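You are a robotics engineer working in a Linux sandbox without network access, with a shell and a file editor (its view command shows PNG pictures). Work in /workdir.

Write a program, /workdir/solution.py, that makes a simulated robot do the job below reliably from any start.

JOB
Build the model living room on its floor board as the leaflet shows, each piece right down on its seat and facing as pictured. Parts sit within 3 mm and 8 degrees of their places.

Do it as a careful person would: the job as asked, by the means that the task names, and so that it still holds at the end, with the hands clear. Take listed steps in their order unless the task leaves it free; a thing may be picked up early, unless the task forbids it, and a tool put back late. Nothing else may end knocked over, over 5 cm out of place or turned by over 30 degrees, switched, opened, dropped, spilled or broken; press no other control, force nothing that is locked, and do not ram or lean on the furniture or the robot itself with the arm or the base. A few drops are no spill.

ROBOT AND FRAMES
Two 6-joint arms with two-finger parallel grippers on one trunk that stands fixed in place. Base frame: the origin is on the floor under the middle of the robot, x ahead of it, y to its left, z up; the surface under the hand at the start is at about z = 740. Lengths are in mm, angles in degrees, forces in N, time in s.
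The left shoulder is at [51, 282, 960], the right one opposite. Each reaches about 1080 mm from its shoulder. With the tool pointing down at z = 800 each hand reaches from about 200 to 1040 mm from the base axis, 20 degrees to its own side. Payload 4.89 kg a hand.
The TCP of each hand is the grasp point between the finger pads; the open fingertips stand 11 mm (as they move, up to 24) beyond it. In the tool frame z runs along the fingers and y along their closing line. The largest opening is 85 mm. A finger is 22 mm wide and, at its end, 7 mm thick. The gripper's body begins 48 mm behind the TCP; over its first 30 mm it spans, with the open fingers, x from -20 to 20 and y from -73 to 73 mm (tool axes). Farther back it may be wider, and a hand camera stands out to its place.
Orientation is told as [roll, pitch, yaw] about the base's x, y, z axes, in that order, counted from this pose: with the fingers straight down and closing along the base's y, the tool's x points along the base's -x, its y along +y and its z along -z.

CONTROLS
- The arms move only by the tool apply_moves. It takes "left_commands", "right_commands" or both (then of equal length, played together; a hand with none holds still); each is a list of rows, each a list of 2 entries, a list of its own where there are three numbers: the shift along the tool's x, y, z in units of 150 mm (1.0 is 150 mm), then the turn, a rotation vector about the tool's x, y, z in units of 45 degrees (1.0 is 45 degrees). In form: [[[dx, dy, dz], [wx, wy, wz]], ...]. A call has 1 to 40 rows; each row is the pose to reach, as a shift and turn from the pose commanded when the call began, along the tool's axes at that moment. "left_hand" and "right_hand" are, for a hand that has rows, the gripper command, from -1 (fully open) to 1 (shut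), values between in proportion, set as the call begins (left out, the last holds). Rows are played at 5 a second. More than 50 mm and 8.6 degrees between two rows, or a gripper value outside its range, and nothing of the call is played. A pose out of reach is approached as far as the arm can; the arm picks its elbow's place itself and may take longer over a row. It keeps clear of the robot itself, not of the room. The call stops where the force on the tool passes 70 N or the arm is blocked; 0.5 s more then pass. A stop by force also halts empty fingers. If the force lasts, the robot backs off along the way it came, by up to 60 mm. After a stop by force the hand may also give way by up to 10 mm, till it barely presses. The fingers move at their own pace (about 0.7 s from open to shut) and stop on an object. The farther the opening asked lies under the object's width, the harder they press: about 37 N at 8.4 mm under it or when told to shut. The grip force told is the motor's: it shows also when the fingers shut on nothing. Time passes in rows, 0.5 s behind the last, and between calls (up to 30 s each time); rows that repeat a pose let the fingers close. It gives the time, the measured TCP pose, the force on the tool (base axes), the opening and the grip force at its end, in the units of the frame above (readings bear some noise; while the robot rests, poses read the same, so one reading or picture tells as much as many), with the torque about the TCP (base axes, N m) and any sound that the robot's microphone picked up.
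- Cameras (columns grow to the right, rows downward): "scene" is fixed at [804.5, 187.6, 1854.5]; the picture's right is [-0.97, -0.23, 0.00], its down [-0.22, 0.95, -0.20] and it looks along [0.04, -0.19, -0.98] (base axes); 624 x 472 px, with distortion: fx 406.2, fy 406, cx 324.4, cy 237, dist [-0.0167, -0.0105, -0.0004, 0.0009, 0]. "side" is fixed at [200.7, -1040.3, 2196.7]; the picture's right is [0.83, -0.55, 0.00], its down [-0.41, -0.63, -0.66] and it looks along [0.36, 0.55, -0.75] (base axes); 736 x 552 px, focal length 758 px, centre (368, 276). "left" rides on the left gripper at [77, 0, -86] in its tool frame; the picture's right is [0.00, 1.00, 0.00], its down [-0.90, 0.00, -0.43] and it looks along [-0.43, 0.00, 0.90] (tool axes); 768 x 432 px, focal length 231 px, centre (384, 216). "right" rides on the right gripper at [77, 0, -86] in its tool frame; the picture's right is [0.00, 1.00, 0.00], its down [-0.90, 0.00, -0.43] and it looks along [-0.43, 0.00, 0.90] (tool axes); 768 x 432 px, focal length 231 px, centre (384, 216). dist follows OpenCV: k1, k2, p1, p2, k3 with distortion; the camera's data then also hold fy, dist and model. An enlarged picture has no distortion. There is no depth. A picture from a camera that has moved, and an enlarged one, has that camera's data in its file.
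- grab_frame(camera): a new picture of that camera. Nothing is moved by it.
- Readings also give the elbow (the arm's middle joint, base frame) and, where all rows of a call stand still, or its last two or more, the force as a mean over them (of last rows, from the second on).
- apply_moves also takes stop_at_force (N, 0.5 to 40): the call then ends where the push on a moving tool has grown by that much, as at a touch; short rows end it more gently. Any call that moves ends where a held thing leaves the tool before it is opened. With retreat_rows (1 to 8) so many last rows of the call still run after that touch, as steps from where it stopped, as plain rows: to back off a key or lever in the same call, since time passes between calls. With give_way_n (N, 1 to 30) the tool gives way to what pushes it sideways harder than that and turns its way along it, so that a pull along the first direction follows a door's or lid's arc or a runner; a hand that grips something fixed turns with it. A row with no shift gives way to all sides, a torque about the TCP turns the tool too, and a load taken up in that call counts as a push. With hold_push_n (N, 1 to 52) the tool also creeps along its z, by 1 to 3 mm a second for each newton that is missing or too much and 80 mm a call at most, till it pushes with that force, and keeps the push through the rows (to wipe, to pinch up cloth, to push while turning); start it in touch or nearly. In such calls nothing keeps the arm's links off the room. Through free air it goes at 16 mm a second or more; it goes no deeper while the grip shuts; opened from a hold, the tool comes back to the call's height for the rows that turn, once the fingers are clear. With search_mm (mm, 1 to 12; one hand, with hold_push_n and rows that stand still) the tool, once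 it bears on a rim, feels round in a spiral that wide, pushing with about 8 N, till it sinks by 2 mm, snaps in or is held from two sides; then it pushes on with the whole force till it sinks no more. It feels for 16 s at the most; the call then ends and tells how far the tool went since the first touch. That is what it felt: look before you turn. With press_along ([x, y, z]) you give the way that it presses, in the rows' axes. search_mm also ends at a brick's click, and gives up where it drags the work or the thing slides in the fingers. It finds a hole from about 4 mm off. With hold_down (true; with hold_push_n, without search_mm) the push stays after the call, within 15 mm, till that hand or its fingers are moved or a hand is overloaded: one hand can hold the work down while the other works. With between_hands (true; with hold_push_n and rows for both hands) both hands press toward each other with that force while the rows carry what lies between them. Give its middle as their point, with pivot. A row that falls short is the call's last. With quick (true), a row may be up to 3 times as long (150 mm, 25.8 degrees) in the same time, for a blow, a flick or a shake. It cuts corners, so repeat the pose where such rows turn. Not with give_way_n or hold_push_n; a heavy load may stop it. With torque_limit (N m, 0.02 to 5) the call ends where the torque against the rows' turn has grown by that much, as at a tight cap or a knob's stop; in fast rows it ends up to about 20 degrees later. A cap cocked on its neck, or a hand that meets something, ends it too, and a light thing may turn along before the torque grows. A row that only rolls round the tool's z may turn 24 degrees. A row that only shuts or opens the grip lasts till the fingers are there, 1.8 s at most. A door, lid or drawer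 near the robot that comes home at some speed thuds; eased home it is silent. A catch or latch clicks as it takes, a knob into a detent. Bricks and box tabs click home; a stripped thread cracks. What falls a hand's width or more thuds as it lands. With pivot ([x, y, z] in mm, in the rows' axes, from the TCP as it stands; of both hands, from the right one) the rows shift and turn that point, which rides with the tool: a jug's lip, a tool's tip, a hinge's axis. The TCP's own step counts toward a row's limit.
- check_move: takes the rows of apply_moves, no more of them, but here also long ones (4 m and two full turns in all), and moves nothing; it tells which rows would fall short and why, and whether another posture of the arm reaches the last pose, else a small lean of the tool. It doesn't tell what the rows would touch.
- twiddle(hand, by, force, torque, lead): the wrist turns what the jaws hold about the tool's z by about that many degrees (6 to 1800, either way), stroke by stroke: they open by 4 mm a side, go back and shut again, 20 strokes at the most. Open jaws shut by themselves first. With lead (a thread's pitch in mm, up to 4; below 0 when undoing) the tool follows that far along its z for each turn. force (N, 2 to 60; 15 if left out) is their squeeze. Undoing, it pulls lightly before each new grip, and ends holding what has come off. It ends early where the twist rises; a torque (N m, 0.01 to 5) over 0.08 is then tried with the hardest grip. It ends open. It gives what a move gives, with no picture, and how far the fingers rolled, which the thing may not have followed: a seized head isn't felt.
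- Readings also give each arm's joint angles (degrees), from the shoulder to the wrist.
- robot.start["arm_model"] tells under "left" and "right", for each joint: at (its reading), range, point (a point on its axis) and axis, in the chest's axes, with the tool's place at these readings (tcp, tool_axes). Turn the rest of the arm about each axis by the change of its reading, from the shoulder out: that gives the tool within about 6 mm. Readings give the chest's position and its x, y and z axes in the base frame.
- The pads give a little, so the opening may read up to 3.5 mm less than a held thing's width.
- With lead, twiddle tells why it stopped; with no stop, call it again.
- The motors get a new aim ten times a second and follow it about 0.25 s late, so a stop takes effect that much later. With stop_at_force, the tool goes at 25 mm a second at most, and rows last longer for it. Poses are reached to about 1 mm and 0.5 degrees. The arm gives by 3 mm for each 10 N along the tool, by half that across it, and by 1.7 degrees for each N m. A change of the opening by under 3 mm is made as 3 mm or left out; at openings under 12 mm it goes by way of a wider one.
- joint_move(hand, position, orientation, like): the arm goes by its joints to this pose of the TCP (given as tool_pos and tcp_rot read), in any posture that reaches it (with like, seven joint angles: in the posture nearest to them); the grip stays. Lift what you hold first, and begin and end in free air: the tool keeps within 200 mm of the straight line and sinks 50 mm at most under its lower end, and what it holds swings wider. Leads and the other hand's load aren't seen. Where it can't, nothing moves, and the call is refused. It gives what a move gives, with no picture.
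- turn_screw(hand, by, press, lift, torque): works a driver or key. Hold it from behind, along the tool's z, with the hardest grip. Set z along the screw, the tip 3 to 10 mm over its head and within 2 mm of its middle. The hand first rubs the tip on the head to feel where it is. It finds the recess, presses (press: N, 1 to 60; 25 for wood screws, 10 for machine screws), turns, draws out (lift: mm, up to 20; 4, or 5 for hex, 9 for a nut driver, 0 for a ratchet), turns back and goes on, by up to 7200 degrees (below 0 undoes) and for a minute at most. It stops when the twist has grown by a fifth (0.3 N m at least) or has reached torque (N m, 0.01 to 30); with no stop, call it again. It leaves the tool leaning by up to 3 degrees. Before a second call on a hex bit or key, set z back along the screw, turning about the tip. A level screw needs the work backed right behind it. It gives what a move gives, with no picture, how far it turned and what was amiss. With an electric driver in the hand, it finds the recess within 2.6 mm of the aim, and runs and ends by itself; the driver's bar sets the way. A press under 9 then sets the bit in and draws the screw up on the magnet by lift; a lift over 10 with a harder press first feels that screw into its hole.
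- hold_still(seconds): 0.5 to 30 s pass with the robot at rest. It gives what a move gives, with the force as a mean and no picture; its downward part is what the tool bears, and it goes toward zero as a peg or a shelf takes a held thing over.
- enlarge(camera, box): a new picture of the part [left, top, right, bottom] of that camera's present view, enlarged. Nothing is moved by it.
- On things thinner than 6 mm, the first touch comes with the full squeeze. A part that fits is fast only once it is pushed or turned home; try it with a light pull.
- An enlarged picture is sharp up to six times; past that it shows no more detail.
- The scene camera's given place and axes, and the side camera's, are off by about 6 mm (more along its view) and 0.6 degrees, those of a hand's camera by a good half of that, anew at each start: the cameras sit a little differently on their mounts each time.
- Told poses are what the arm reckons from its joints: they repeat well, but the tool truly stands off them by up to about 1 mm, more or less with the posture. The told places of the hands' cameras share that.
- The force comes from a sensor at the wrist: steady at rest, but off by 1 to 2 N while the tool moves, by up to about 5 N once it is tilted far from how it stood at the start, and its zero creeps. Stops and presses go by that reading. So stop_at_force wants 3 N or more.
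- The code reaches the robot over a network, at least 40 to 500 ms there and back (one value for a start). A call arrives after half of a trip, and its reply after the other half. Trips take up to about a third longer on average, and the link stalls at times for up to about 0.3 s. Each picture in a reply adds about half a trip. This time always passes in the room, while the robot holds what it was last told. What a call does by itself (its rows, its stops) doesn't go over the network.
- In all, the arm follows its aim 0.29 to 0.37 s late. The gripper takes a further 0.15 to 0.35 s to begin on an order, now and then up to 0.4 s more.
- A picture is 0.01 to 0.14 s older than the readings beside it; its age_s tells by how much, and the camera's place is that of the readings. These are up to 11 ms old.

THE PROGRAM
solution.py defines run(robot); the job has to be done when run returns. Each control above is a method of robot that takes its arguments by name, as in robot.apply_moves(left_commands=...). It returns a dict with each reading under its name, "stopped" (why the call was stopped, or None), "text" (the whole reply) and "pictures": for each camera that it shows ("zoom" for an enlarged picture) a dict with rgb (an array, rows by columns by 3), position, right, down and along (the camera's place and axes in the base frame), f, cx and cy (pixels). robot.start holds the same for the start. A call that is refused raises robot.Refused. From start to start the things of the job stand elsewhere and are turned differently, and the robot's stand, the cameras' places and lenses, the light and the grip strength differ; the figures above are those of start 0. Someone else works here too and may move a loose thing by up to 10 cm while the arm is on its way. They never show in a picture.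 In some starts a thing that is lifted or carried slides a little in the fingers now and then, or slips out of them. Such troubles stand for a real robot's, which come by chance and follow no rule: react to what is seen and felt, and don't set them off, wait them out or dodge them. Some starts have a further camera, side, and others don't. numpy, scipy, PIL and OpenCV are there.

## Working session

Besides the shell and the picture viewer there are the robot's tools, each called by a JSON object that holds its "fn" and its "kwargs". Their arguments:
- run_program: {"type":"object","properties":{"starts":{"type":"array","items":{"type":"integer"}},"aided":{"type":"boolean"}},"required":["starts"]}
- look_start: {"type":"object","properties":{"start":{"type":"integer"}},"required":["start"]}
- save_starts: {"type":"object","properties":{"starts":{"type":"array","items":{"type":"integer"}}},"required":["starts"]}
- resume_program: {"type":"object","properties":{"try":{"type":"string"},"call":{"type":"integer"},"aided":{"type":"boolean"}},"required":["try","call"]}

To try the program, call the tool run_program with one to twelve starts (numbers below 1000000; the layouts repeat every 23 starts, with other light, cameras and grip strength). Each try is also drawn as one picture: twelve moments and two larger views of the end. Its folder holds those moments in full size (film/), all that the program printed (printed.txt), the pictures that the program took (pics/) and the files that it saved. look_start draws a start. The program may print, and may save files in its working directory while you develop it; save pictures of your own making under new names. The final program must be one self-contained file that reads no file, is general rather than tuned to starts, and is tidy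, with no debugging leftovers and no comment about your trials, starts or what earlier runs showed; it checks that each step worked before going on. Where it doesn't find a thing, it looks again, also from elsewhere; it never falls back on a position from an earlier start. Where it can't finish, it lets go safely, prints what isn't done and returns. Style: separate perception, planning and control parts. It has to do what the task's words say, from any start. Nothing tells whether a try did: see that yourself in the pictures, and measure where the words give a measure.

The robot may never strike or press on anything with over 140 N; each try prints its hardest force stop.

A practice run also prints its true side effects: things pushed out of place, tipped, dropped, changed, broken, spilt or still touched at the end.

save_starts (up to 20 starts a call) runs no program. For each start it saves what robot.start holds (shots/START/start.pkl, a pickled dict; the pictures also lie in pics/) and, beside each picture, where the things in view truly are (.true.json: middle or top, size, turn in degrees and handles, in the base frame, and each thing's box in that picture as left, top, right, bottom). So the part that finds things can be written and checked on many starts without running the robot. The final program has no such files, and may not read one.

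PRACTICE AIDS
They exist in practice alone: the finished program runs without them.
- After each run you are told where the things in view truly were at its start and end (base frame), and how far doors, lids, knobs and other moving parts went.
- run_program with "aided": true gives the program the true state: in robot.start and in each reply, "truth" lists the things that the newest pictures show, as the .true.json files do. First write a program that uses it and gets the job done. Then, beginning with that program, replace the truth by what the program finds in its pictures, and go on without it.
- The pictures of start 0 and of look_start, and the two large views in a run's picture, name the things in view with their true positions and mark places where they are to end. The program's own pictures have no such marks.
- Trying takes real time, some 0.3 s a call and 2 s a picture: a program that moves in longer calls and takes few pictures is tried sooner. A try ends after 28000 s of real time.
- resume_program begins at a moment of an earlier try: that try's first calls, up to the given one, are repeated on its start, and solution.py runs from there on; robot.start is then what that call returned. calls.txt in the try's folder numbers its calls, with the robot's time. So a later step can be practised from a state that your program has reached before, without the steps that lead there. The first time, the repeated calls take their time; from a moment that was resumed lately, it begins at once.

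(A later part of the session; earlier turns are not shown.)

```bash
cd /workdir && wc -l src/* && cat src/p7_job.py
```

```text
   199 src/p1_geometry.py
   271 src/p2_kit.py
   113 src/p3_robot.py
   536 src/p4a_view.py
   310 src/p4b_room.py
   630 src/p5_planning.py
   473 src/p6_control.py
   113 src/p7_job.py
  2645 total


# ======================================================================================
# The job
# ======================================================================================

ATTEMPTS, MOVES_PER_ATTEMPT = 6, 5


def clear_away(worker, piece, neighbours=0):
    """Puts a piece somewhere else on the table, if need be after some that hem it in."""
    for left in range(neighbours, -1, -1):
        if piece is None or piece.pose is None:
            break
        worker.inspect(piece, piece.pose, *worker.look_at(piece, piece.pose))
        move = clearing_move(piece, worker.room)
        if move:
            arm = worker.use(move.hand)
            worker.pick_up(arm, piece, move)
            return worker.set_down(arm, move)
        if left:
            clear_away(worker, in_the_way(piece, piece.pose, worker.room))
    raise Setback("there is no room to grip it")


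def piece_for(seat, room):
    """Of the loose pieces that fit a seat, the one that is nearest and has given least trouble."""
    pieces = [piece for piece in room.loose() if piece.part is seat.part]
    if not pieces:
        raise Setback("it isn't to be seen")
    return min(pieces, key=lambda piece: distance(piece.pose, room.seat_pose(seat))
               * 4 ** (piece.attempts // 2))


def attempt(worker, seat, wary):
    """Tries to bring a piece onto a seat, by way of the table if it needs another grip."""
    room, place, piece = worker.room, worker.room.seat_pose(seat), piece_for(seat, worker.room)
    piece.attempts += 1
    for count in range(MOVES_PER_ATTEMPT):
        views, lost = worker.look_at(piece, piece.pose), room.lost()
        if worker.check_seated(piece, seat, *views):
            return
        front_known = worker.inspect(piece, piece.pose, *views) or count > 1
        if wary and room.lost() != lost:
            raise Setback("something near it has been moved")
        if front_known and upright(piece.pose):
            move, to_seat = plan(piece, place, room)
        else:
            move, to_seat = clearing_move(piece, room), False
        haul = None if move else righting_haul(piece, room)
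        if haul:
            (worker.drag if len(haul.holds) == 1 else worker.lift_by_the_ends)(piece, haul)
        elif move is None and to_seat:
            clear_away(worker, in_the_way(piece, place, room), neighbours=2)
        elif move is None:
            return clear_away(worker, piece, neighbours=2)
        else:
            arm = worker.use(move.hand)
            worker.pick_up(arm, piece, move)
            if not to_seat:
                worker.set_down(arm, move)
            elif worker.mount(arm, move, seat):
                return
        if piece.pose is None:
            raise Setback("it has been moved")


def regroup(worker, setbacks):
    """After a setback: frees the hands and looks where everything is now."""
    for _ in range(3):
        try:
            worker.recover()
            return worker.survey()
        except setbacks as setback:
            print(f"While clearing the hands: {setback}")


def is_open(room, seat):
    """Whether a seat is free and what carries it is in place."""
    carriers = [BOARD] + [piece.part for piece in room.pieces if piece.seat is not None]
    return room.on_seat(seat) is None and seat.on in carriers


def build(worker, setbacks):
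    """Fills the earliest open seat; one that gives trouble waits for the others of its step."""
    seats = [(number, seat) for number, step in enumerate(STEPS) for seat in step]
    tries = [0] * len(seats)
    while waiting := [(number, tries[k] >= ATTEMPTS / 2, k) for k, (number, seat) in enumerate(seats)
                      if tries[k] < ATTEMPTS and is_open(worker.room, seat)]:
        _, troublesome, k = min(waiting)
        tries[k] += 1
        try:
            attempt(worker, seats[k][1], wary=not troublesome)
        except setbacks as setback:
            print(f"{seats[k][1].part.name}: {setback}")
            regroup(worker, setbacks)


def run(robot):
    worker, setbacks = Worker(robot), (Setback, robot.Refused)
    try:
        worker.get_bearings()
        for _ in range(2):
            build(worker, setbacks)
            regroup(worker, setbacks)
            if all(piece.seat is not None for piece in worker.room.pieces):
                break
    except setbacks as setback:
        print(f"Giving up: {setback}")
    with contextlib.suppress(*setbacks):
        worker.free_hands()
    missing = [piece.part.name for piece in worker.room.pieces if piece.seat is None]
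    print(f"Not in place: {', '.join(missing)}." if missing else "The model is built.")
```

```bash
cd /workdir && cat src/p5_planning.py
```

```text
# ======================================================================================
# Planning: clearance and routes
# ======================================================================================

Load = namedtuple("Load", "piece pose width")  # pose: the piece's, in the tool frame


class Terrain:
    """The table and all on it as maps of heights, with the things widened by a margin."""

    CORNER, SHAPE, CELLS_PER_MM = np.array([300.0, -850.0]), (2100, 3200), 2

    def __init__(self, room, but=None):
        self.table, self.maps = room.table, {}
        self.shapes = sorted((apply(thing.pose, solid.corners) for thing in room.things(but)
                              for solid in thing.part.solids), key=lambda shape: shape[:, 2].max())

    def heights(self, margin):
        """In tenths of a mm over the table."""
        if margin not in self.maps:
            heights = self.maps[margin] = np.zeros(self.SHAPE, np.int16)
            ring = margin * unit([step for step in lattice(2, 1)[:, :2] if np.abs(step).max() == 2])
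            for shape in self.shapes:
                cells = (shape[:, None, :2] + ring - self.CORNER) * self.CELLS_PER_MM - 0.5
                border = cv2.convexHull(np.int32(16 * cells.reshape(-1, 2)[:, ::-1]).copy())
                cv2.fillConvexPoly(heights, border, 10 * (shape[:, 2].max() - self.table), shift=4)
        return self.maps[margin]

    def headroom(self, frames, points, margin):
        """For each frame, the least height over the terrain of points given in that frame."""
        frames = np.float32(frames).reshape(-1, 4, 4)
        world = frames[:, :3, :3] @ np.float32(points).T + frames[:, :3, 3:]
        row, column = (np.int32((world[:, k] - float(self.CORNER[k])) * self.CELLS_PER_MM)
                       .clip(0, self.SHAPE[k] - 1) for k in (0, 1))
        ground = self.heights(margin)[row, column] * np.float32(0.1)
        return (world[:, 2] - ground).min(axis=1) - self.table


@functools.cache
def hand_points(gap, wider):
    """Points on the fingers, and on the rest of the hand, swept between two openings."""
    boxes = hand_boxes(gap, wider)
    slim = boxes[:, 1, 0] - boxes[:, 0, 0] < 25
    return tuple(np.vstack([block(*box.T).cloud(spacing) for box in boxes[chosen]])
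                 for chosen, spacing in ((slim, 4), (~slim, 9)))


def arm_clear(hand, tools, terrain):
    """Whether the wrist's joints stay well over the terrain."""
    links = solve_arm(hand, np.reshape(tools, (-1, 4, 4))).links[:, 1:]
    frames = np.tile(np.eye(4), links.shape[:2] + (1, 1))
    frames[..., :3, 3] = links
    return terrain.headroom(frames, [0 * Z], 60).reshape(links.shape[:2]).min(axis=1) > 70


def in_the_open(hand, tools, gap, load, terrain, margin=12):
    """Whether hand, wrist and load keep a margin from everything in each of the poses."""
    points = list(hand_points(round(gap), round(gap)))
    if load:
        points.append(apply(load.pose, load.piece.part.cloud))
    headroom = terrain.headroom(tools, np.vstack(points), margin)
    return (headroom > margin - 2) & arm_clear(hand, tools, terrain)


def drawn_in(hand, tool, slack):
    """The pose, moved level toward the shoulder as far as the arm needs to keep some slack."""
    inward = unit((shoulder(hand) - solve_arm(hand, tool).links[-1]) * [1, 1, 0])
    for _ in range(3):
        tool = pose(inward * max(slack - solve_arm(hand, tool).slack, 0)) @ tool
    return tool


def stand_off(hand, tool, gap, terrain, least):
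    """The pose, drawn back along the fingers, in which the empty hand is in the open."""
    poses = [drawn_in(hand, tool @ shift(z=-back), 3) for back in np.arange(least, least + 50, 8)]
    for margin in (12, 4, 1):
        clear = in_the_open(hand, poses, gap, None, terrain, margin)
        if clear.any():
            return poses[clear.argmax()]
    return poses[-1]


def gate(hand, tool, gap, load, terrain):
    """The lowest pose over this one in which the hand and its load have some room all round."""
    poses = [drawn_in(hand, shift(z=up) @ tool, 2) for up in np.arange(HOVER, 160, 6)]
    return poses[in_the_open(hand, poses, gap, load, terrain, 8).argmax()]


def by_joints(hand, start, goal, step=45.0, step_angle=8.0):
    """Poses from start (left out) to goal along which all joints turn evenly."""
    ends, count = [solve_arm(hand, tool).joints for tool in (start, goal)], 1
    while True:
        path = [tool_at(hand, joints) for joints in np.linspace(*ends, count + 1)]
        excess = max(max(np.linalg.norm((b - a)[:3, 3]) / step, angle_between(a, b) / step_angle)
                     for a, b in itertools.pairwise(path))
        if excess <= 1:
            return path[1:-1] + [goal]
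        count = int(np.ceil(count * excess))


def route(hand, start, goal, gap, load, terrain):
    """The lowest way up, across and down that stays clear of everything, or None."""
    def rising(tool, height):
        slack = min(solve_arm(hand, tool).slack, 10)
        return [drawn_in(hand, shift(z=up) @ tool, min(slack + up / 10, 10))
                for up in np.linspace(0, height, int(np.ceil(height / 30)) + 1)]

    for extra in (0, 15, 30, 50, 75, 100, 130, 170, 220):
        top = max(start[2, 3], goal[2, 3]) + extra
        for heights in ((extra, 0), (0, extra), (top - start[2, 3], top - goal[2, 3])):
            up, down = rising(start, heights[0]), rising(goal, heights[1])
            across = [up[-1]] + by_joints(hand, up[-1], down[-1], 12, 4)
            if (in_the_open(hand, across, gap, load, terrain).all()
                    and in_the_open(hand, down[1:] + across[:1], gap, load, terrain, 1).all()):
                return up[1:] + by_joints(hand, up[-1], down[-1], 35 if load else 45) + down[-2::-1]
    return None


def aimed(target, azimuth, lean, spin, distance, raised=18.0):
    """The tool pose whose camera sees a target somewhat above the middle of its picture."""
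    sight = pose(target) @ turn(Z, azimuth) @ turn(Y, -lean) @ turn(Z, spin) @ TOOL_DOWN
    return sight @ shift(z=-distance) @ turn(Y, -raised) @ turn(Z, 90) @ inverse(CAMERA_MOUNT)


def viewpoints(hand, now, piece, frame, room, earlier=()):
    """Tool poses, best first, for a good look at a piece that is thought to be in a pose.

    They keep the hand higher than any piece whose place isn't known.
    """
    terrain, others, options = Terrain(room), room.blinds(piece), []
    middle, skin = apply(frame, piece.part.middle), apply(frame, thinned(60, piece.part.skin)[0]) + Z
    nearest = max(215, 2.4 * piece.part.radius)
    marked = [-frame[:3, k] for k, marks in ((1, piece.part.front), (2, piece.part.socket))
              if marks and abs(frame[2, k]) < 0.7][:1]
    sides = {heading(-marked[0]): 0, heading(marked[0]): 1} if marked else {
        heading(middle - shoulder(hand)): 0}
    if earlier:
        sides = {0: 0, 120: 0, 240: 0}
    for azimuth, aside, lean in itertools.product(sides, (0, -25, 25, -50, 50), (36, 48, 24, 12)):
        eye = apply(aimed(middle, azimuth + aside, lean, 0, nearest), CAMERA_MOUNT[:3, 3])
        cost = (sides[azimuth] + 5 * hidden_by(others, eye, skin).mean() + (aside / 50) ** 2
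                + abs(lean - 36) / 25
                + sum(15 * max(0.45 - abs(unit(eye - middle) @ normal), 0) for normal in marked))
        if earlier:
            cost = 5 * hidden_by(others, eye, skin).mean() + abs(lean - 36) / 25 + sum(
                8 * max(unit(eye - middle) @ unit(view.eye - middle) - 0.5, 0) for view in earlier)
        options += [(cost + farther / 100, aimed(middle, azimuth + aside, lean, spin, nearest + farther))
                    for spin in range(0, 360, 45) for farther in (0, 50, 120)]
    costs, tools = (np.array(column) for column in zip(*options))
    posture = solve_arm(hand, tools)
    costs += np.abs(posture.joints - solve_arm(hand, now).joints).max(axis=1) / 200
    order = np.argsort(costs)
    unseen = max((other.part.size[2] + 45 for other in room.lost()), default=0)
    order = order[(in_reach(posture, 10) & (tools[:, 2, 3] > room.table + unseen))[order]]
    return (tools[k] for k in order if in_the_open(hand, tools[k], FULL_GAP, None, terrain, 30)[0])


# ======================================================================================
# Planning: grasps and moves
# ======================================================================================

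Grasps = namedtuple("Grasps", "poses widths centres costs")
# tipping: the (tool pose, span) stages by which the fingers tip a part before they grip it.
Move = namedtuple("Move", "hand grasp width take opening target release cost tipping",
                  defaults=[()])

STEEPEST_TILT = 71
HOVER = 18.0
# From roomy to tight: the fingers' play on each side of a part, their clearance, and its cost.
ELBOW_ROOM = [(9, 7, 0.0), (6, 4, 0.3), (4, 2.5, 0.9), (3, 1, 2.0), (2, 0.4, 3.5)]


def pad_places(face, least_share):
    """Ways to lay a finger's pad on a rectangle, given as (low, high) in x and z.

    Gives rows of tilt, the fingertip's x and z, the x and z of the middle of contact, and cost.
    """
    side, back = (grid.ravel() for grid in np.mgrid[-10:11:2, 1:38:2])
    weight = np.minimum(back / 6, 1) * np.minimum((11.5 - np.abs(side)) / 5, 1) * (back < 30)
    middle, half = face.mean(axis=0), np.maximum(np.ptp(face, axis=0) / 2, 3)
    strides = np.clip(half // 15, 1.5, 4)
    tips = np.array(list(itertools.product(*(
        middle[k] + lattice(half[k] + 12, strides[k], [[1]])[:, 0] for k in (0, 1)))))
    rows = []
    for tilt in range(-180, 180, 5):
        cos, sin = np.cos(np.radians(tilt)), np.sin(np.radians(tilt))
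        pad = np.c_[side * cos + back * sin, back * cos - side * sin]
        inside = (half + 1 - np.abs(tips[:, None] + pad - middle)).clip(0, 2).prod(axis=2) / 4
        area, count = inside @ weight, inside.sum(axis=1) + 1e-6
        off_middle = (inside @ side / count / 8) ** 2 + ((inside @ back / count - 11) / 9) ** 2
        rows.append(np.c_[np.full(len(tips), tilt), tips, tips + inside @ pad / count[:, None],
                          off_middle, area][inside @ (back > 35) == 0])
    rows = np.vstack(rows)
    share = rows[:, 6] / rows[:, 6].max()
    rows[:, 5] -= 1.2 * np.log(share + 1e-6)
    rows = rows[share > least_share, :6]
    rows = rows[np.argsort(rows[:, 5])]
    kinds = np.c_[rows[:, 0], np.round((rows[:, 3:5] - middle) / strides), rows[:, 5] // 0.4]
    return rows[np.unique(kinds, axis=0, return_index=True)[1]]


def grasps_across(clamp, axis, least_share):
    """The ways to grip a solid across one of its axes, as a list of Grasps."""
    bases = {"x": [turn(Z, 90)], "y": [np.eye(4)], "z": [turn(X, 90)],
             "o": [turn(Z, angle) for angle in range(0, 180, 20)]}[axis]
    corners = apply(inverse(bases[0]), clamp.corners)
    near, far = corners[:, 1].min(), corners[:, 1].max()
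    face = corners[corners[:, 1] > far - 0.3][:, ::2]
    places = pad_places(np.array([face.min(axis=0), face.max(axis=0)]), least_share)
    tips, centres = (np.insert(places[:, k:k + 2], 1, (near + far) / 2, axis=1) for k in (1, 3))
    tilted = {tilt: turn(Y, tilt) @ TOOL_DOWN for tilt in set(places[:, 0])}
    poses = np.array([tilted[tilt] for tilt in places[:, 0]])
    poses[:, :3, 3] = tips - fingertip(far - near) * poses[:, :3, 2]
    return [Grasps(base @ poses @ turn(Z, flip), np.full(len(poses), far - near),
                   apply(base, centres), places[:, 5]) for base in bases for flip in (0, 180)]


@functools.cache
def grasps(part, fallen):
    """All ways to grip a part, as tool poses in its frame."""
    found = [some for clamp, axes in part.clamps[:None if fallen else 1]
             for axis in axes if fallen or axis != "z"
             for some in grasps_across(clamp, axis, 0.12 if fallen else 0.25)]
    poses, widths, centres, costs = (np.concatenate(column) for column in zip(*found))
    return Grasps(poses, widths, centres, costs + 2 * ~shows_a_corner(part, poses))


def shows_a_corner(part, tools):
    """Whether the hand's camera sees an end of a held part, and so where along it the grip is."""
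    corners = block(*np.transpose([part.middle - part.size / 2, part.middle + part.size / 2])).corners
    local = (corners - tools[:, None, :3, 3]) @ tools[:, :3, :3]
    bearing = np.degrees(np.arctan2(*(local - CAMERA_MOUNT[:3, 3]).T[::2])).T
    nearer_half = local[..., 2] <= np.median(local[..., 2], axis=1, keepdims=True)
    return ((bearing > -55) & (bearing < 12) & nearer_half).any(axis=1)


def grasps_for(piece):
    """The grasps of its part, with those like the ones that have failed made dearer."""
    poses, widths, centres, costs = grasps(piece.part, not upright(piece.pose))
    if piece.part.clamps[0][1] == "o" and abs(piece.pose[2, 2]) < 0.9:
        rolled = turn(Z, heading(piece.pose[2]))
        poses, centres = rolled @ poses, apply(rolled, centres)
    for failed in piece.failed_grasps:
        costs = costs + 2 * (np.sum(poses[:, :3, :3] * failed[:3, :3], axis=(1, 2)) > 2.9)
    return Grasps(poses, widths, centres, costs)


def posture_costs(hand, tools):
    """How awkward each tool pose, and the one a little over it, is for the arm."""
    tilt = np.degrees(np.arccos(-tools[:, 2, 2].clip(-1, 1)))
    costs = np.full(len(tools), np.inf)
    fair = (tilt < STEEPEST_TILT) & (np.abs(tools[:, 2, 1]) < 0.75)
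    low, high = solve_arm(hand, tools[fair]), solve_arm(hand, shift(z=HOVER) @ tools[fair])
    strain = 3 * np.exp(-np.minimum(low.slack, high.slack).clip(0) / 5)
    costs[fair] = np.where(in_reach(low) & in_reach(high), (tilt[fair] / 50) ** 2 + strain
                           + (low.joints[:, 5] / 300) ** 2 + 8 * tools[fair, 2, 1] ** 2, np.inf)
    return costs


def over_the_table(tools, widths, terrain):
    """A quick test of which tool poses keep the hand off the table."""
    clear = np.zeros(len(tools), bool)
    for width in np.unique(widths):
        boxes, chosen = hand_boxes(width), tools[widths == width, 2]
        lowest = (chosen[:, :3] @ boxes.mean(axis=1).T
                  - np.abs(chosen[:, :3]) @ np.ptp(boxes, axis=1).T / 2).min(axis=1)
        clear[widths == width] = chosen[:, 3] + lowest > terrain.table + 1.8
    return clear


def elbow_room(hand, tools, widths, terrain, letting_go):
    """For each tool pose, the opening that there is room for and the cost of its tightness."""
    openings, costs = np.zeros(len(tools)), np.full(len(tools), np.inf)
    free = arm_clear(hand, tools, terrain)
    for (play, margin, cost), width in itertools.product(ELBOW_ROOM, np.unique(np.round(widths))):
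        chosen = np.flatnonzero(free & np.isinf(costs) & (np.round(widths) == width))
        opening = min(width + (play + 2 if letting_go else 2 * play), FULL_GAP)
        fingers, body = hand_points(width, opening)
        for points, aside, over, back in ((fingers, margin, 1.8, 0), (body, 7, margin + 4, 0),
                                          (fingers, margin, 2, 25), (body, 7, 4, 45)):
< truncated lines 283-341 >
...rt, place, start), 40)),
                  key=lambda target: target[1])


def leant(target, lean):
    """A target with its top leaning a little toward the robot, which spares the arm's reach."""
    return turn(Y, -lean, target[:3, 3] - 10 * X) @ target


def within_reach(hand, load, target):
    """The target, leant by a little if need be, such that the arm can take the load there."""
    targets = np.array([leant(target, lean) for lean in np.arange(0, 2.6, 0.5)])
    costs = posture_costs(hand, targets @ inverse(load.pose))
    return next(iter(targets[np.isfinite(costs)]), None)


def astride(grasp, width, depth, skew):
    """A grasp of a slab's top, skewed with both fingertips over the edge, and the span it takes."""
    side, sin, cos = np.sign(skew), abs(np.sin(np.radians(skew))), np.cos(np.radians(skew))
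    deep = max(depth, (8 + width * sin) / cos)
    span = width * cos + deep * sin
    skewed = shift(z=deep - depth) @ turn(X, skew, (0, side * width / 2, fingertip(width)))
    return grasp @ skewed @ shift(y=side * (width - span) / 2), span


def tipping_stages(hand, piece, grasp, width, terrain):
    """The (tool pose, span)s by which the fingers draw a slab's top in till they lie flat on it."""
    tool = piece.pose @ grasp
    side = np.sign(tool[:3, 1] @ (shoulder(hand) - tool[:3, 3]))
    depth = piece.part.size[2] - grasp[2, 3] + fingertip(width)
    near_edge = apply(tool, (0, side * width / 2, grasp[2, 3]))
    skewed, spans = zip(*(astride(grasp, width, depth, side * skew) for skew in range(0, 46, 2)))
    stages = []
    for lean in range(0, 31, 2):
        slab = turn(tool[:3, 0], side * lean, near_edge) @ piece.pose
        reached = np.flatnonzero(in_reach(solve_arm(hand, slab @ np.array(skewed)), 4))
        if not len(reached) or terrain.headroom(slab, piece.part.cloud, 3) < -1:
            break
        stages.append((slab @ skewed[reached[0]], spans[reached[0]]))
        if reached[0] == 0:
            return stages
    return []


def tipping_move(piece, target, terrain):
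    """A move for a slab that stands out of reach: the fingers come aslant and tip it into reach."""
    hand, part, start = nearer_hand(piece.middle), piece.part, piece.pose
    poses, widths, centres, costs = grasps_for(piece)
    plumb = np.flatnonzero(((start @ poses)[:, 2, 2] < -0.999) & (widths < 35))
    releases, snug = elbow_room(hand, target @ poses[plumb], widths[plumb], terrain, True)
    costs = (costs[plumb] + np.linalg.norm((centres[plumb] - part.balance)[:, :2], axis=1) / 60
             + posture_costs(hand, target @ poses[plumb]) + snug
             + (solve_arm(hand, start @ poses[plumb]).slack / 90) ** 2)
    for cost, k, release in sorted(zip(costs, plumb, releases)):
        stages = (np.isfinite(cost) and fits_hand(part, poses[k], widths[k])
                  and tipping_stages(hand, piece, poses[k], widths[k], terrain))
        if stages:
            take, span = stages[0]
            opening, tight = elbow_room(hand, take[None], np.array([span]), terrain, False)
            if np.isfinite(tight) and fits_hand(part, inverse(start) @ take, span, 1.5):
                return Move(hand, poses[k], widths[k], take, opening[0], target, release, cost, stages)
    return None


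def free_spots(piece, room, terrain):
    """Places on the table, in easy reach and best first, with room to put a piece down."""
    spots = room.ground(30, piece.part.radius + 40)
    reach = from_shoulders(spots).min(axis=0)
    spots = spots[(reach > 560) & (reach < 830)]
    frames = np.array([pose(spot) for spot in spots * [1, 1, 0] + room.table * Z])
    radius = np.hypot(*piece.part.size[:2]) / 2 if upright(piece.pose) else piece.part.radius
    roomy = sum(terrain.headroom(frames, [0 * Z], round(radius) + margin) > -1
                for margin in (70, 45, 25))
    costs, chosen = np.linalg.norm(spots - piece.middle, axis=1) - 110 * roomy, []
    for k in np.argsort(costs):
        if roomy[k] and all(np.linalg.norm(spots[k] - other) > 150 for other in chosen):
            chosen.append(spots[k])
    return chosen[:6]


def landing(hand, load, room):
    """A pose on the table, upright if may be, where the hand can put its load down, or None."""
    piece, terrain = load.piece, Terrain(room, load.piece)
    for rest, spot in itertools.product(piece.part.rests(), free_spots(piece, room, terrain)):
        targets = np.array([pose(spot) @ turn(Z, angle) @ rest for angle in range(0, 360, 20)])
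        tools = targets @ inverse(load.pose)
        costs = posture_costs(hand, tools) + elbow_room(
            hand, shift(z=3) @ tools, np.full(len(tools), load.width), terrain, True)[1]
        if np.isfinite(costs.min()):
            return targets[costs.argmin()]
    return None


def move_to_seat(piece, start, seat, terrain):
    """The best move onto a seat, or None; with start None, whichever way it could be gripped."""
    likes = like_targets(piece.part, seat, piece.pose if start is None else start)
    price = 0.5 if piece.part in WALLS else 2.0
    targets = [(leant(like, lean), extra + price * lean) for lean in range(4) for like, extra in likes]
    return cheapest_move(piece, start, targets, terrain)


def rocked(piece, lean):
    """The pose into which fingers that come a little aslant rock a piece as they shut."""
    frame = turn(Y, -lean, piece.middle + piece.part.size[2] / 3 * Z) @ piece.pose
    sunk = piece.corners[:, 2].min() - apply(frame, piece.part.hull.corners)[:, 2].min()
    return shift(z=sunk) @ frame


def move_to_stop(piece, stop, terrain):
    """A move of an upright piece to a place on the table, or None."""
    targets = like_targets(piece.part, stop, piece.pose)
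    return (cheapest_move(piece, piece.pose, targets, terrain)
            or tipping_move(piece, stop, terrain)
            or cheapest_move(piece, rocked(piece, 2.5), targets, terrain)
            or cheapest_move(piece, rocked(piece, 5), targets, terrain))


def move_to_rest(piece, start, spot, rest, terrain):
    likes = [rest] if upright(rest) else piece.part.likes(rest, 90)
    targets = [(pose(spot) @ turn(Z, angle) @ like, 0) for angle in range(0, 360, 60) for like in likes]
    return cheapest_move(piece, start, targets, terrain)


def clearing_move(piece, room):
    """A move to a free part of the table; it turns a fallen piece upright, or half-way there."""
    terrain = Terrain(room, piece)
    spots = free_spots(piece, room, terrain)[:3]
    if upright(piece.pose):
        moves = (move_to_stop(piece, pose(spot) @ turn(Z, -90), terrain) for spot in spots)
        return next(filter(None, moves), None)
    any_move = None
    for spot, rest in itertools.product(spots[:2], piece.part.rests()):
        move = move_to_rest(piece, piece.pose, spot, rest, terrain)
        if move and (upright(rest) or move_to_rest(piece, move.target, spot, np.eye(4), terrain)):
            return move
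        any_move = any_move or move
    return any_move


def plan(piece, seat, room):
    """The next move for a piece and whether it leads to the seat or only to a better grip.

    With no move, it tells whether the seat (and not the piece's own place) lacks the room.
    """
    terrain = Terrain(room, piece)
    ideal, direct = (move_to_seat(piece, start, seat, terrain) for start in (None, piece.pose))
    if ideal is None or direct and direct.cost < ideal.cost + 4.5:
        return direct, True
    clearing = clearing_move(piece, room)
    spots = free_spots(piece, room, terrain) if clearing else []
    for spot, angle in itertools.product(spots, (0, -45, 45, -90, 90)):
        stop = pose(spot) @ turn(Z, heading(seat[:3, 0]) + angle)
        onward = move_to_seat(piece, stop, seat, terrain)
        move = onward and onward.cost < ideal.cost + 4 and move_to_stop(piece, stop, terrain)
        if move and not (direct and direct.cost < max(move.cost, onward.cost) + 1.5):
            return move, False
    return (direct, True) if direct else (clearing, False)


def in_the_way(piece, place, room):
    """The piece, a loose one if may be, that takes most room from a piece at a place, or None."""
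    def crowding(other):
        apart = other.corners[:, None, :2] - apply(place, piece.part.cloud[::5])[:, :2]
        inside = other.part.hull.distance(apply(inverse(other.pose) @ place, piece.part.cloud))
        nearest = min(np.linalg.norm(apart, axis=2).min(), inside.min())
        return other.corners[:, 2].max() - apply(place, piece.part.cloud)[:, 2].min() + 30 - nearest

    carriers = [other.seat.on for other in room.pieces if other.seat]
    near = [other for other in room.things(piece)
            if other in room.pieces and other.part not in carriers and crowding(other) > 0]
    return max(near, key=lambda other: (other.seat is None, crowding(other)), default=None)


# ======================================================================================
# Planning: a wall that lies flat, and is too wide for the fingers
# ======================================================================================

# holds: for each hand in use, the tool's pose in the part's frame; path: the part's poses.
Haul = namedtuple("Haul", "holds path")

DRAG_TURN = 0.28  # degrees that fingertips can turn a slab for each mm that they drag it


def end_holds(part, frame, axis, tilt):
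    """For each hand, the hold that sets its shut fingertips against one end of a slab."""
    slab, holds = part.solids[0], {}
    along = apply(turn(axis, tilt), unit(frame[2, :3] * (axis - 1)))
    for hand, side in HANDS.items():
        out = axis * np.copysign(1, side * frame[1, :3] @ axis)
        end = pose(slab.middle + out * np.ptp(slab.corners @ axis) / 2,
                   np.c_[out, np.cross(along, out), along])
        holds[hand] = end @ turn(Y, -12) @ shift(11, 0, -fingertip(0))
    return holds


def parted(holds, by):
    """The two holds, each drawn away from the other."""
    out = unit((holds["left"] - holds["right"])[:3, 3])
    return {hand: pose(by * side * out) @ holds[hand] for hand, side in HANDS.items()}


def can_follow(holds, path):
    """Whether the arms, keeping apart, reach these holds on a part all along its path."""
    postures = [solve_arm(hand, np.array(path) @ hold) for hand, hold in holds.items()]
    links = [np.hstack(np.linspace(p.links[:, :-1], p.links[:, 1:], 5)) for p in postures]
    return (all(in_reach(posture, 8).all() for posture in postures)
            and all(np.linalg.norm(a[:, None] - b[:, :, None], axis=3).min() > 160
                    for a, b in itertools.pairwise(links)))


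def glide(part, start, target, step, step_angle):
    """Poses from start to target between which the part's middle goes straight."""
    ends = [frame @ pose(part.middle) for frame in (start, target)]
    return [start] + [frame @ pose(-part.middle) for frame in line(*ends, step, step_angle)]


def two_handed_haul(piece, start, target, axis, terrain):
    """A way for both hands to lift a slab by its ends along an axis to a target, or None."""
    def fits(holds):
        return all(terrain.headroom(frame @ hold, np.vstack(hand_points(0, 0)), 3) > 2
                   and arm_clear(hand, frame @ hold, terrain)
                   for hand, hold in holds.items() for frame in (start, target))

    def clear(holds, path):
        return all(in_the_open(hand, np.array(path) @ hold, 0, Load(piece, inverse(hold), 0),
                               terrain).all() for hand, hold in holds.items())

    rise = apply(target - start, piece.part.middle)[2]
    for tilt in (35, -35, 25, -25, 45, -45, 10, -10):
        holds = end_holds(piece.part, start, axis, tilt)
        if can_follow(holds, [start, target]) and fits(holds) and fits(parted(holds, 10)):
            for up in max(rise, 0) + np.arange(20, 160, 25):
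                across = glide(piece.part, shift(z=up) @ start, shift(z=up - rise) @ target, 20, 5)
                if can_follow(holds, across) and clear(holds, across):
                    return Haul(holds, [start, *line(start, across[0], 15, 5), *across[1:],
                                        *line(across[-1], target, 8, 5)])
    return None


def dragging_haul(piece, target, terrain):
    """A way for one hand's open fingertips to drag a slab over the table to a target, or None."""
    path = glide(piece.part, piece.pose, target, 8, 3)
    if len(path) < 5 or terrain.headroom(np.array(path[3:]), piece.part.cloud, 3).min() < -3:
        return None
    top = apply(piece.pose, piece.part.core) + 10 * Z
    frames = np.array([shift(z=30) @ piece.pose, *path])
    for tilt, hand, azimuth in itertools.product(range(0, 55, 10), HANDS, (0, 30, -30, 70, -70)):
        tool = pose(top) @ turn(Z, azimuth) @ turn(Y, -tilt) @ TOOL_DOWN
        hold = inverse(piece.pose) @ tool @ shift(-11 * np.sign(tilt), 0, -fingertip(FULL_GAP))
        if (can_follow({hand: hold}, frames)
                and in_the_open(hand, frames @ hold, FULL_GAP, None, terrain, 8).all()):
            return Haul({hand: hold}, path)
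    return None


def righting_hauls(piece, room):
    """Tries at the next haul toward standing a fallen wall up, the most direct ones first."""
    def raising(start, spot):
        return two_handed_haul(piece, start, pose(spot) @ turn(Z, heading(start[:3, 0])), X, terrain)

    def slid(spot, angle=0):
        return pose((spot - piece.middle) * [1, 1, 0]) @ turn(Z, angle, piece.middle) @ piece.pose

    terrain, spots = Terrain(room, piece), room.ground(20, piece.part.radius)
    spots = spots[~room.over_board(spots, 75)]
    spots = spots[np.argsort(np.linalg.norm(spots - piece.middle, axis=1))]
    reach = from_shoulders(spots).max(axis=0)
    shared = spots[reach < 950]
    lifted = piece.corners[:, 2].min() > room.table + 5
    yield from (raising(piece.pose, spot) for spot in shared[::7]
                if lifted or np.linalg.norm(spot - piece.middle) < 100)
    if lifted:
        flat = pose(axes=swing(piece.pose[:3, 1], piece.pose[2, 1] * Z)[:3, :3] @ piece.pose[:3, :3])
        flat = pose(-apply(flat, piece.part.middle)) @ shift(z=piece.part.size[1] / 2) @ flat
        for axis, spot in itertools.product((X, Z), shared[::7]):
            yield two_handed_haul(piece, piece.pose, pose(spot) @ flat, axis, terrain)
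    square = -heading(piece.pose[:3, 0]) % 180 - 90
    for spot in shared:
        limit = DRAG_TURN * np.linalg.norm((spot - piece.middle)[:2])
        for angle in set(np.clip(square + np.array([-20, 0, 20]), -limit, limit)):
            if all(raising(slid(spot, angle + error), spot) for error in (-6, 6)):
                yield dragging_haul(piece, slid(spot, angle), terrain)
    yield from (raising(piece.pose, spot) for spot in shared[::7])
    for spot in spots[np.argsort(reach)][::3]:
        yield dragging_haul(piece, slid(spot), terrain)


def righting_haul(piece, room):
    flat = piece.part in WALLS and abs(piece.pose[2, 1]) > 0.6
    return next(filter(None, righting_hauls(piece, room)), None) if flat else None
```

```bash
cd /workdir && sed -n 280,345p src/p5_planning.py
```

```text
        fingers, body = hand_points(width, opening)
        for points, aside, over, back in ((fingers, margin, 1.8, 0), (body, 7, margin + 4, 0),
                                          (fingers, margin, 2, 25), (body, 7, 4, 45)):
            chosen = chosen[terrain.headroom(tools[chosen] @ shift(z=-back), points, aside) > over]
        lowest = terrain.headroom(tools[chosen], fingers, margin)
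        openings[chosen], costs[chosen] = opening, cost + (4 - lowest).clip(0) ** 2 / 5
    return openings, costs


def fits_hand(part, tool, gap, margin=3.5):
    """Whether the part stays out of the hand's way; the tool is given in the part's frame."""
    boxes, points = hand_boxes(gap + 9), apply(inverse(tool), part.cloud)[:, None]
    return not ((points > boxes[:, 0] - margin) & (points < boxes[:, 1] + margin)).all(axis=2).any()


def best_move(hand, piece, start, target, terrain, limit=np.inf):
    """The cheapest way for a hand to take a piece from one pose to another, or None.

    With start None, it is the cheapest way to put the piece there.
    """
    part, (poses, widths, centres, costs) = piece.part, grasps_for(piece)
    levers = np.linalg.norm(((centres - part.balance) @ target[:3, :3].T)[:, :2], axis=1)
    costs, order = costs + levers / 40, np.arange(len(poses))
    for frame in [target] if start is None else [target, start]:
        order = order[poses[order, :3, 2] @ frame[2, :3] < -np.cos(np.radians(STEEPEST_TILT))]
        order = order[over_the_table(frame @ poses[order], widths[order], terrain)]
        costs[order] += posture_costs(hand, frame @ poses[order])
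    order, best = order[np.argsort(costs[order])], None
    for first in range(0, min(len(order), 6000), 150):
        batch = order[first:first + 150]
        batch = batch[costs[batch] < limit]
        if not len(batch):
            break
        releases, tight = elbow_room(hand, target @ poses[batch], widths[batch], terrain, True)
        totals, openings = costs[batch] + tight, releases.copy()
        if start is not None:
            left = totals < limit
            openings[left], tight = elbow_room(hand, start @ poses[batch[left]],
                                               widths[batch[left]], terrain, False)
            totals[left] += tight
        for k in np.argsort(totals):
            grasp, width = poses[batch[k]], widths[batch[k]]
            if totals[k] < limit and fits_hand(part, grasp, width):
                limit, take = totals[k], None if start is None else start @ grasp
                best = Move(hand, grasp, width, take, openings[k], target, releases[k], limit)
    return best


def cheapest_move(piece, start, targets, terrain):
    """The best move by either hand to one of the (pose, extra cost) targets, or None."""
    best = None
    for (target, extra), hand in itertools.product(targets, HANDS):
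        limit = best.cost - extra if best else np.inf
        move = limit > 0 and best_move(hand, piece, start, target, terrain, limit)
        best = move._replace(cost=move.cost + extra) if move else best
    return best


def like_targets(part, place, start):
    """The poses that are as good as a place, with the costs of turning a part to them."""
    return sorted(((like, angle_between(start, like) / (90 if part.turns else 400))
                   for like in part.likes(nearest_like(part, place, start), 40)),
                  key=lambda target: target[1])


def leant(target, lean):
```

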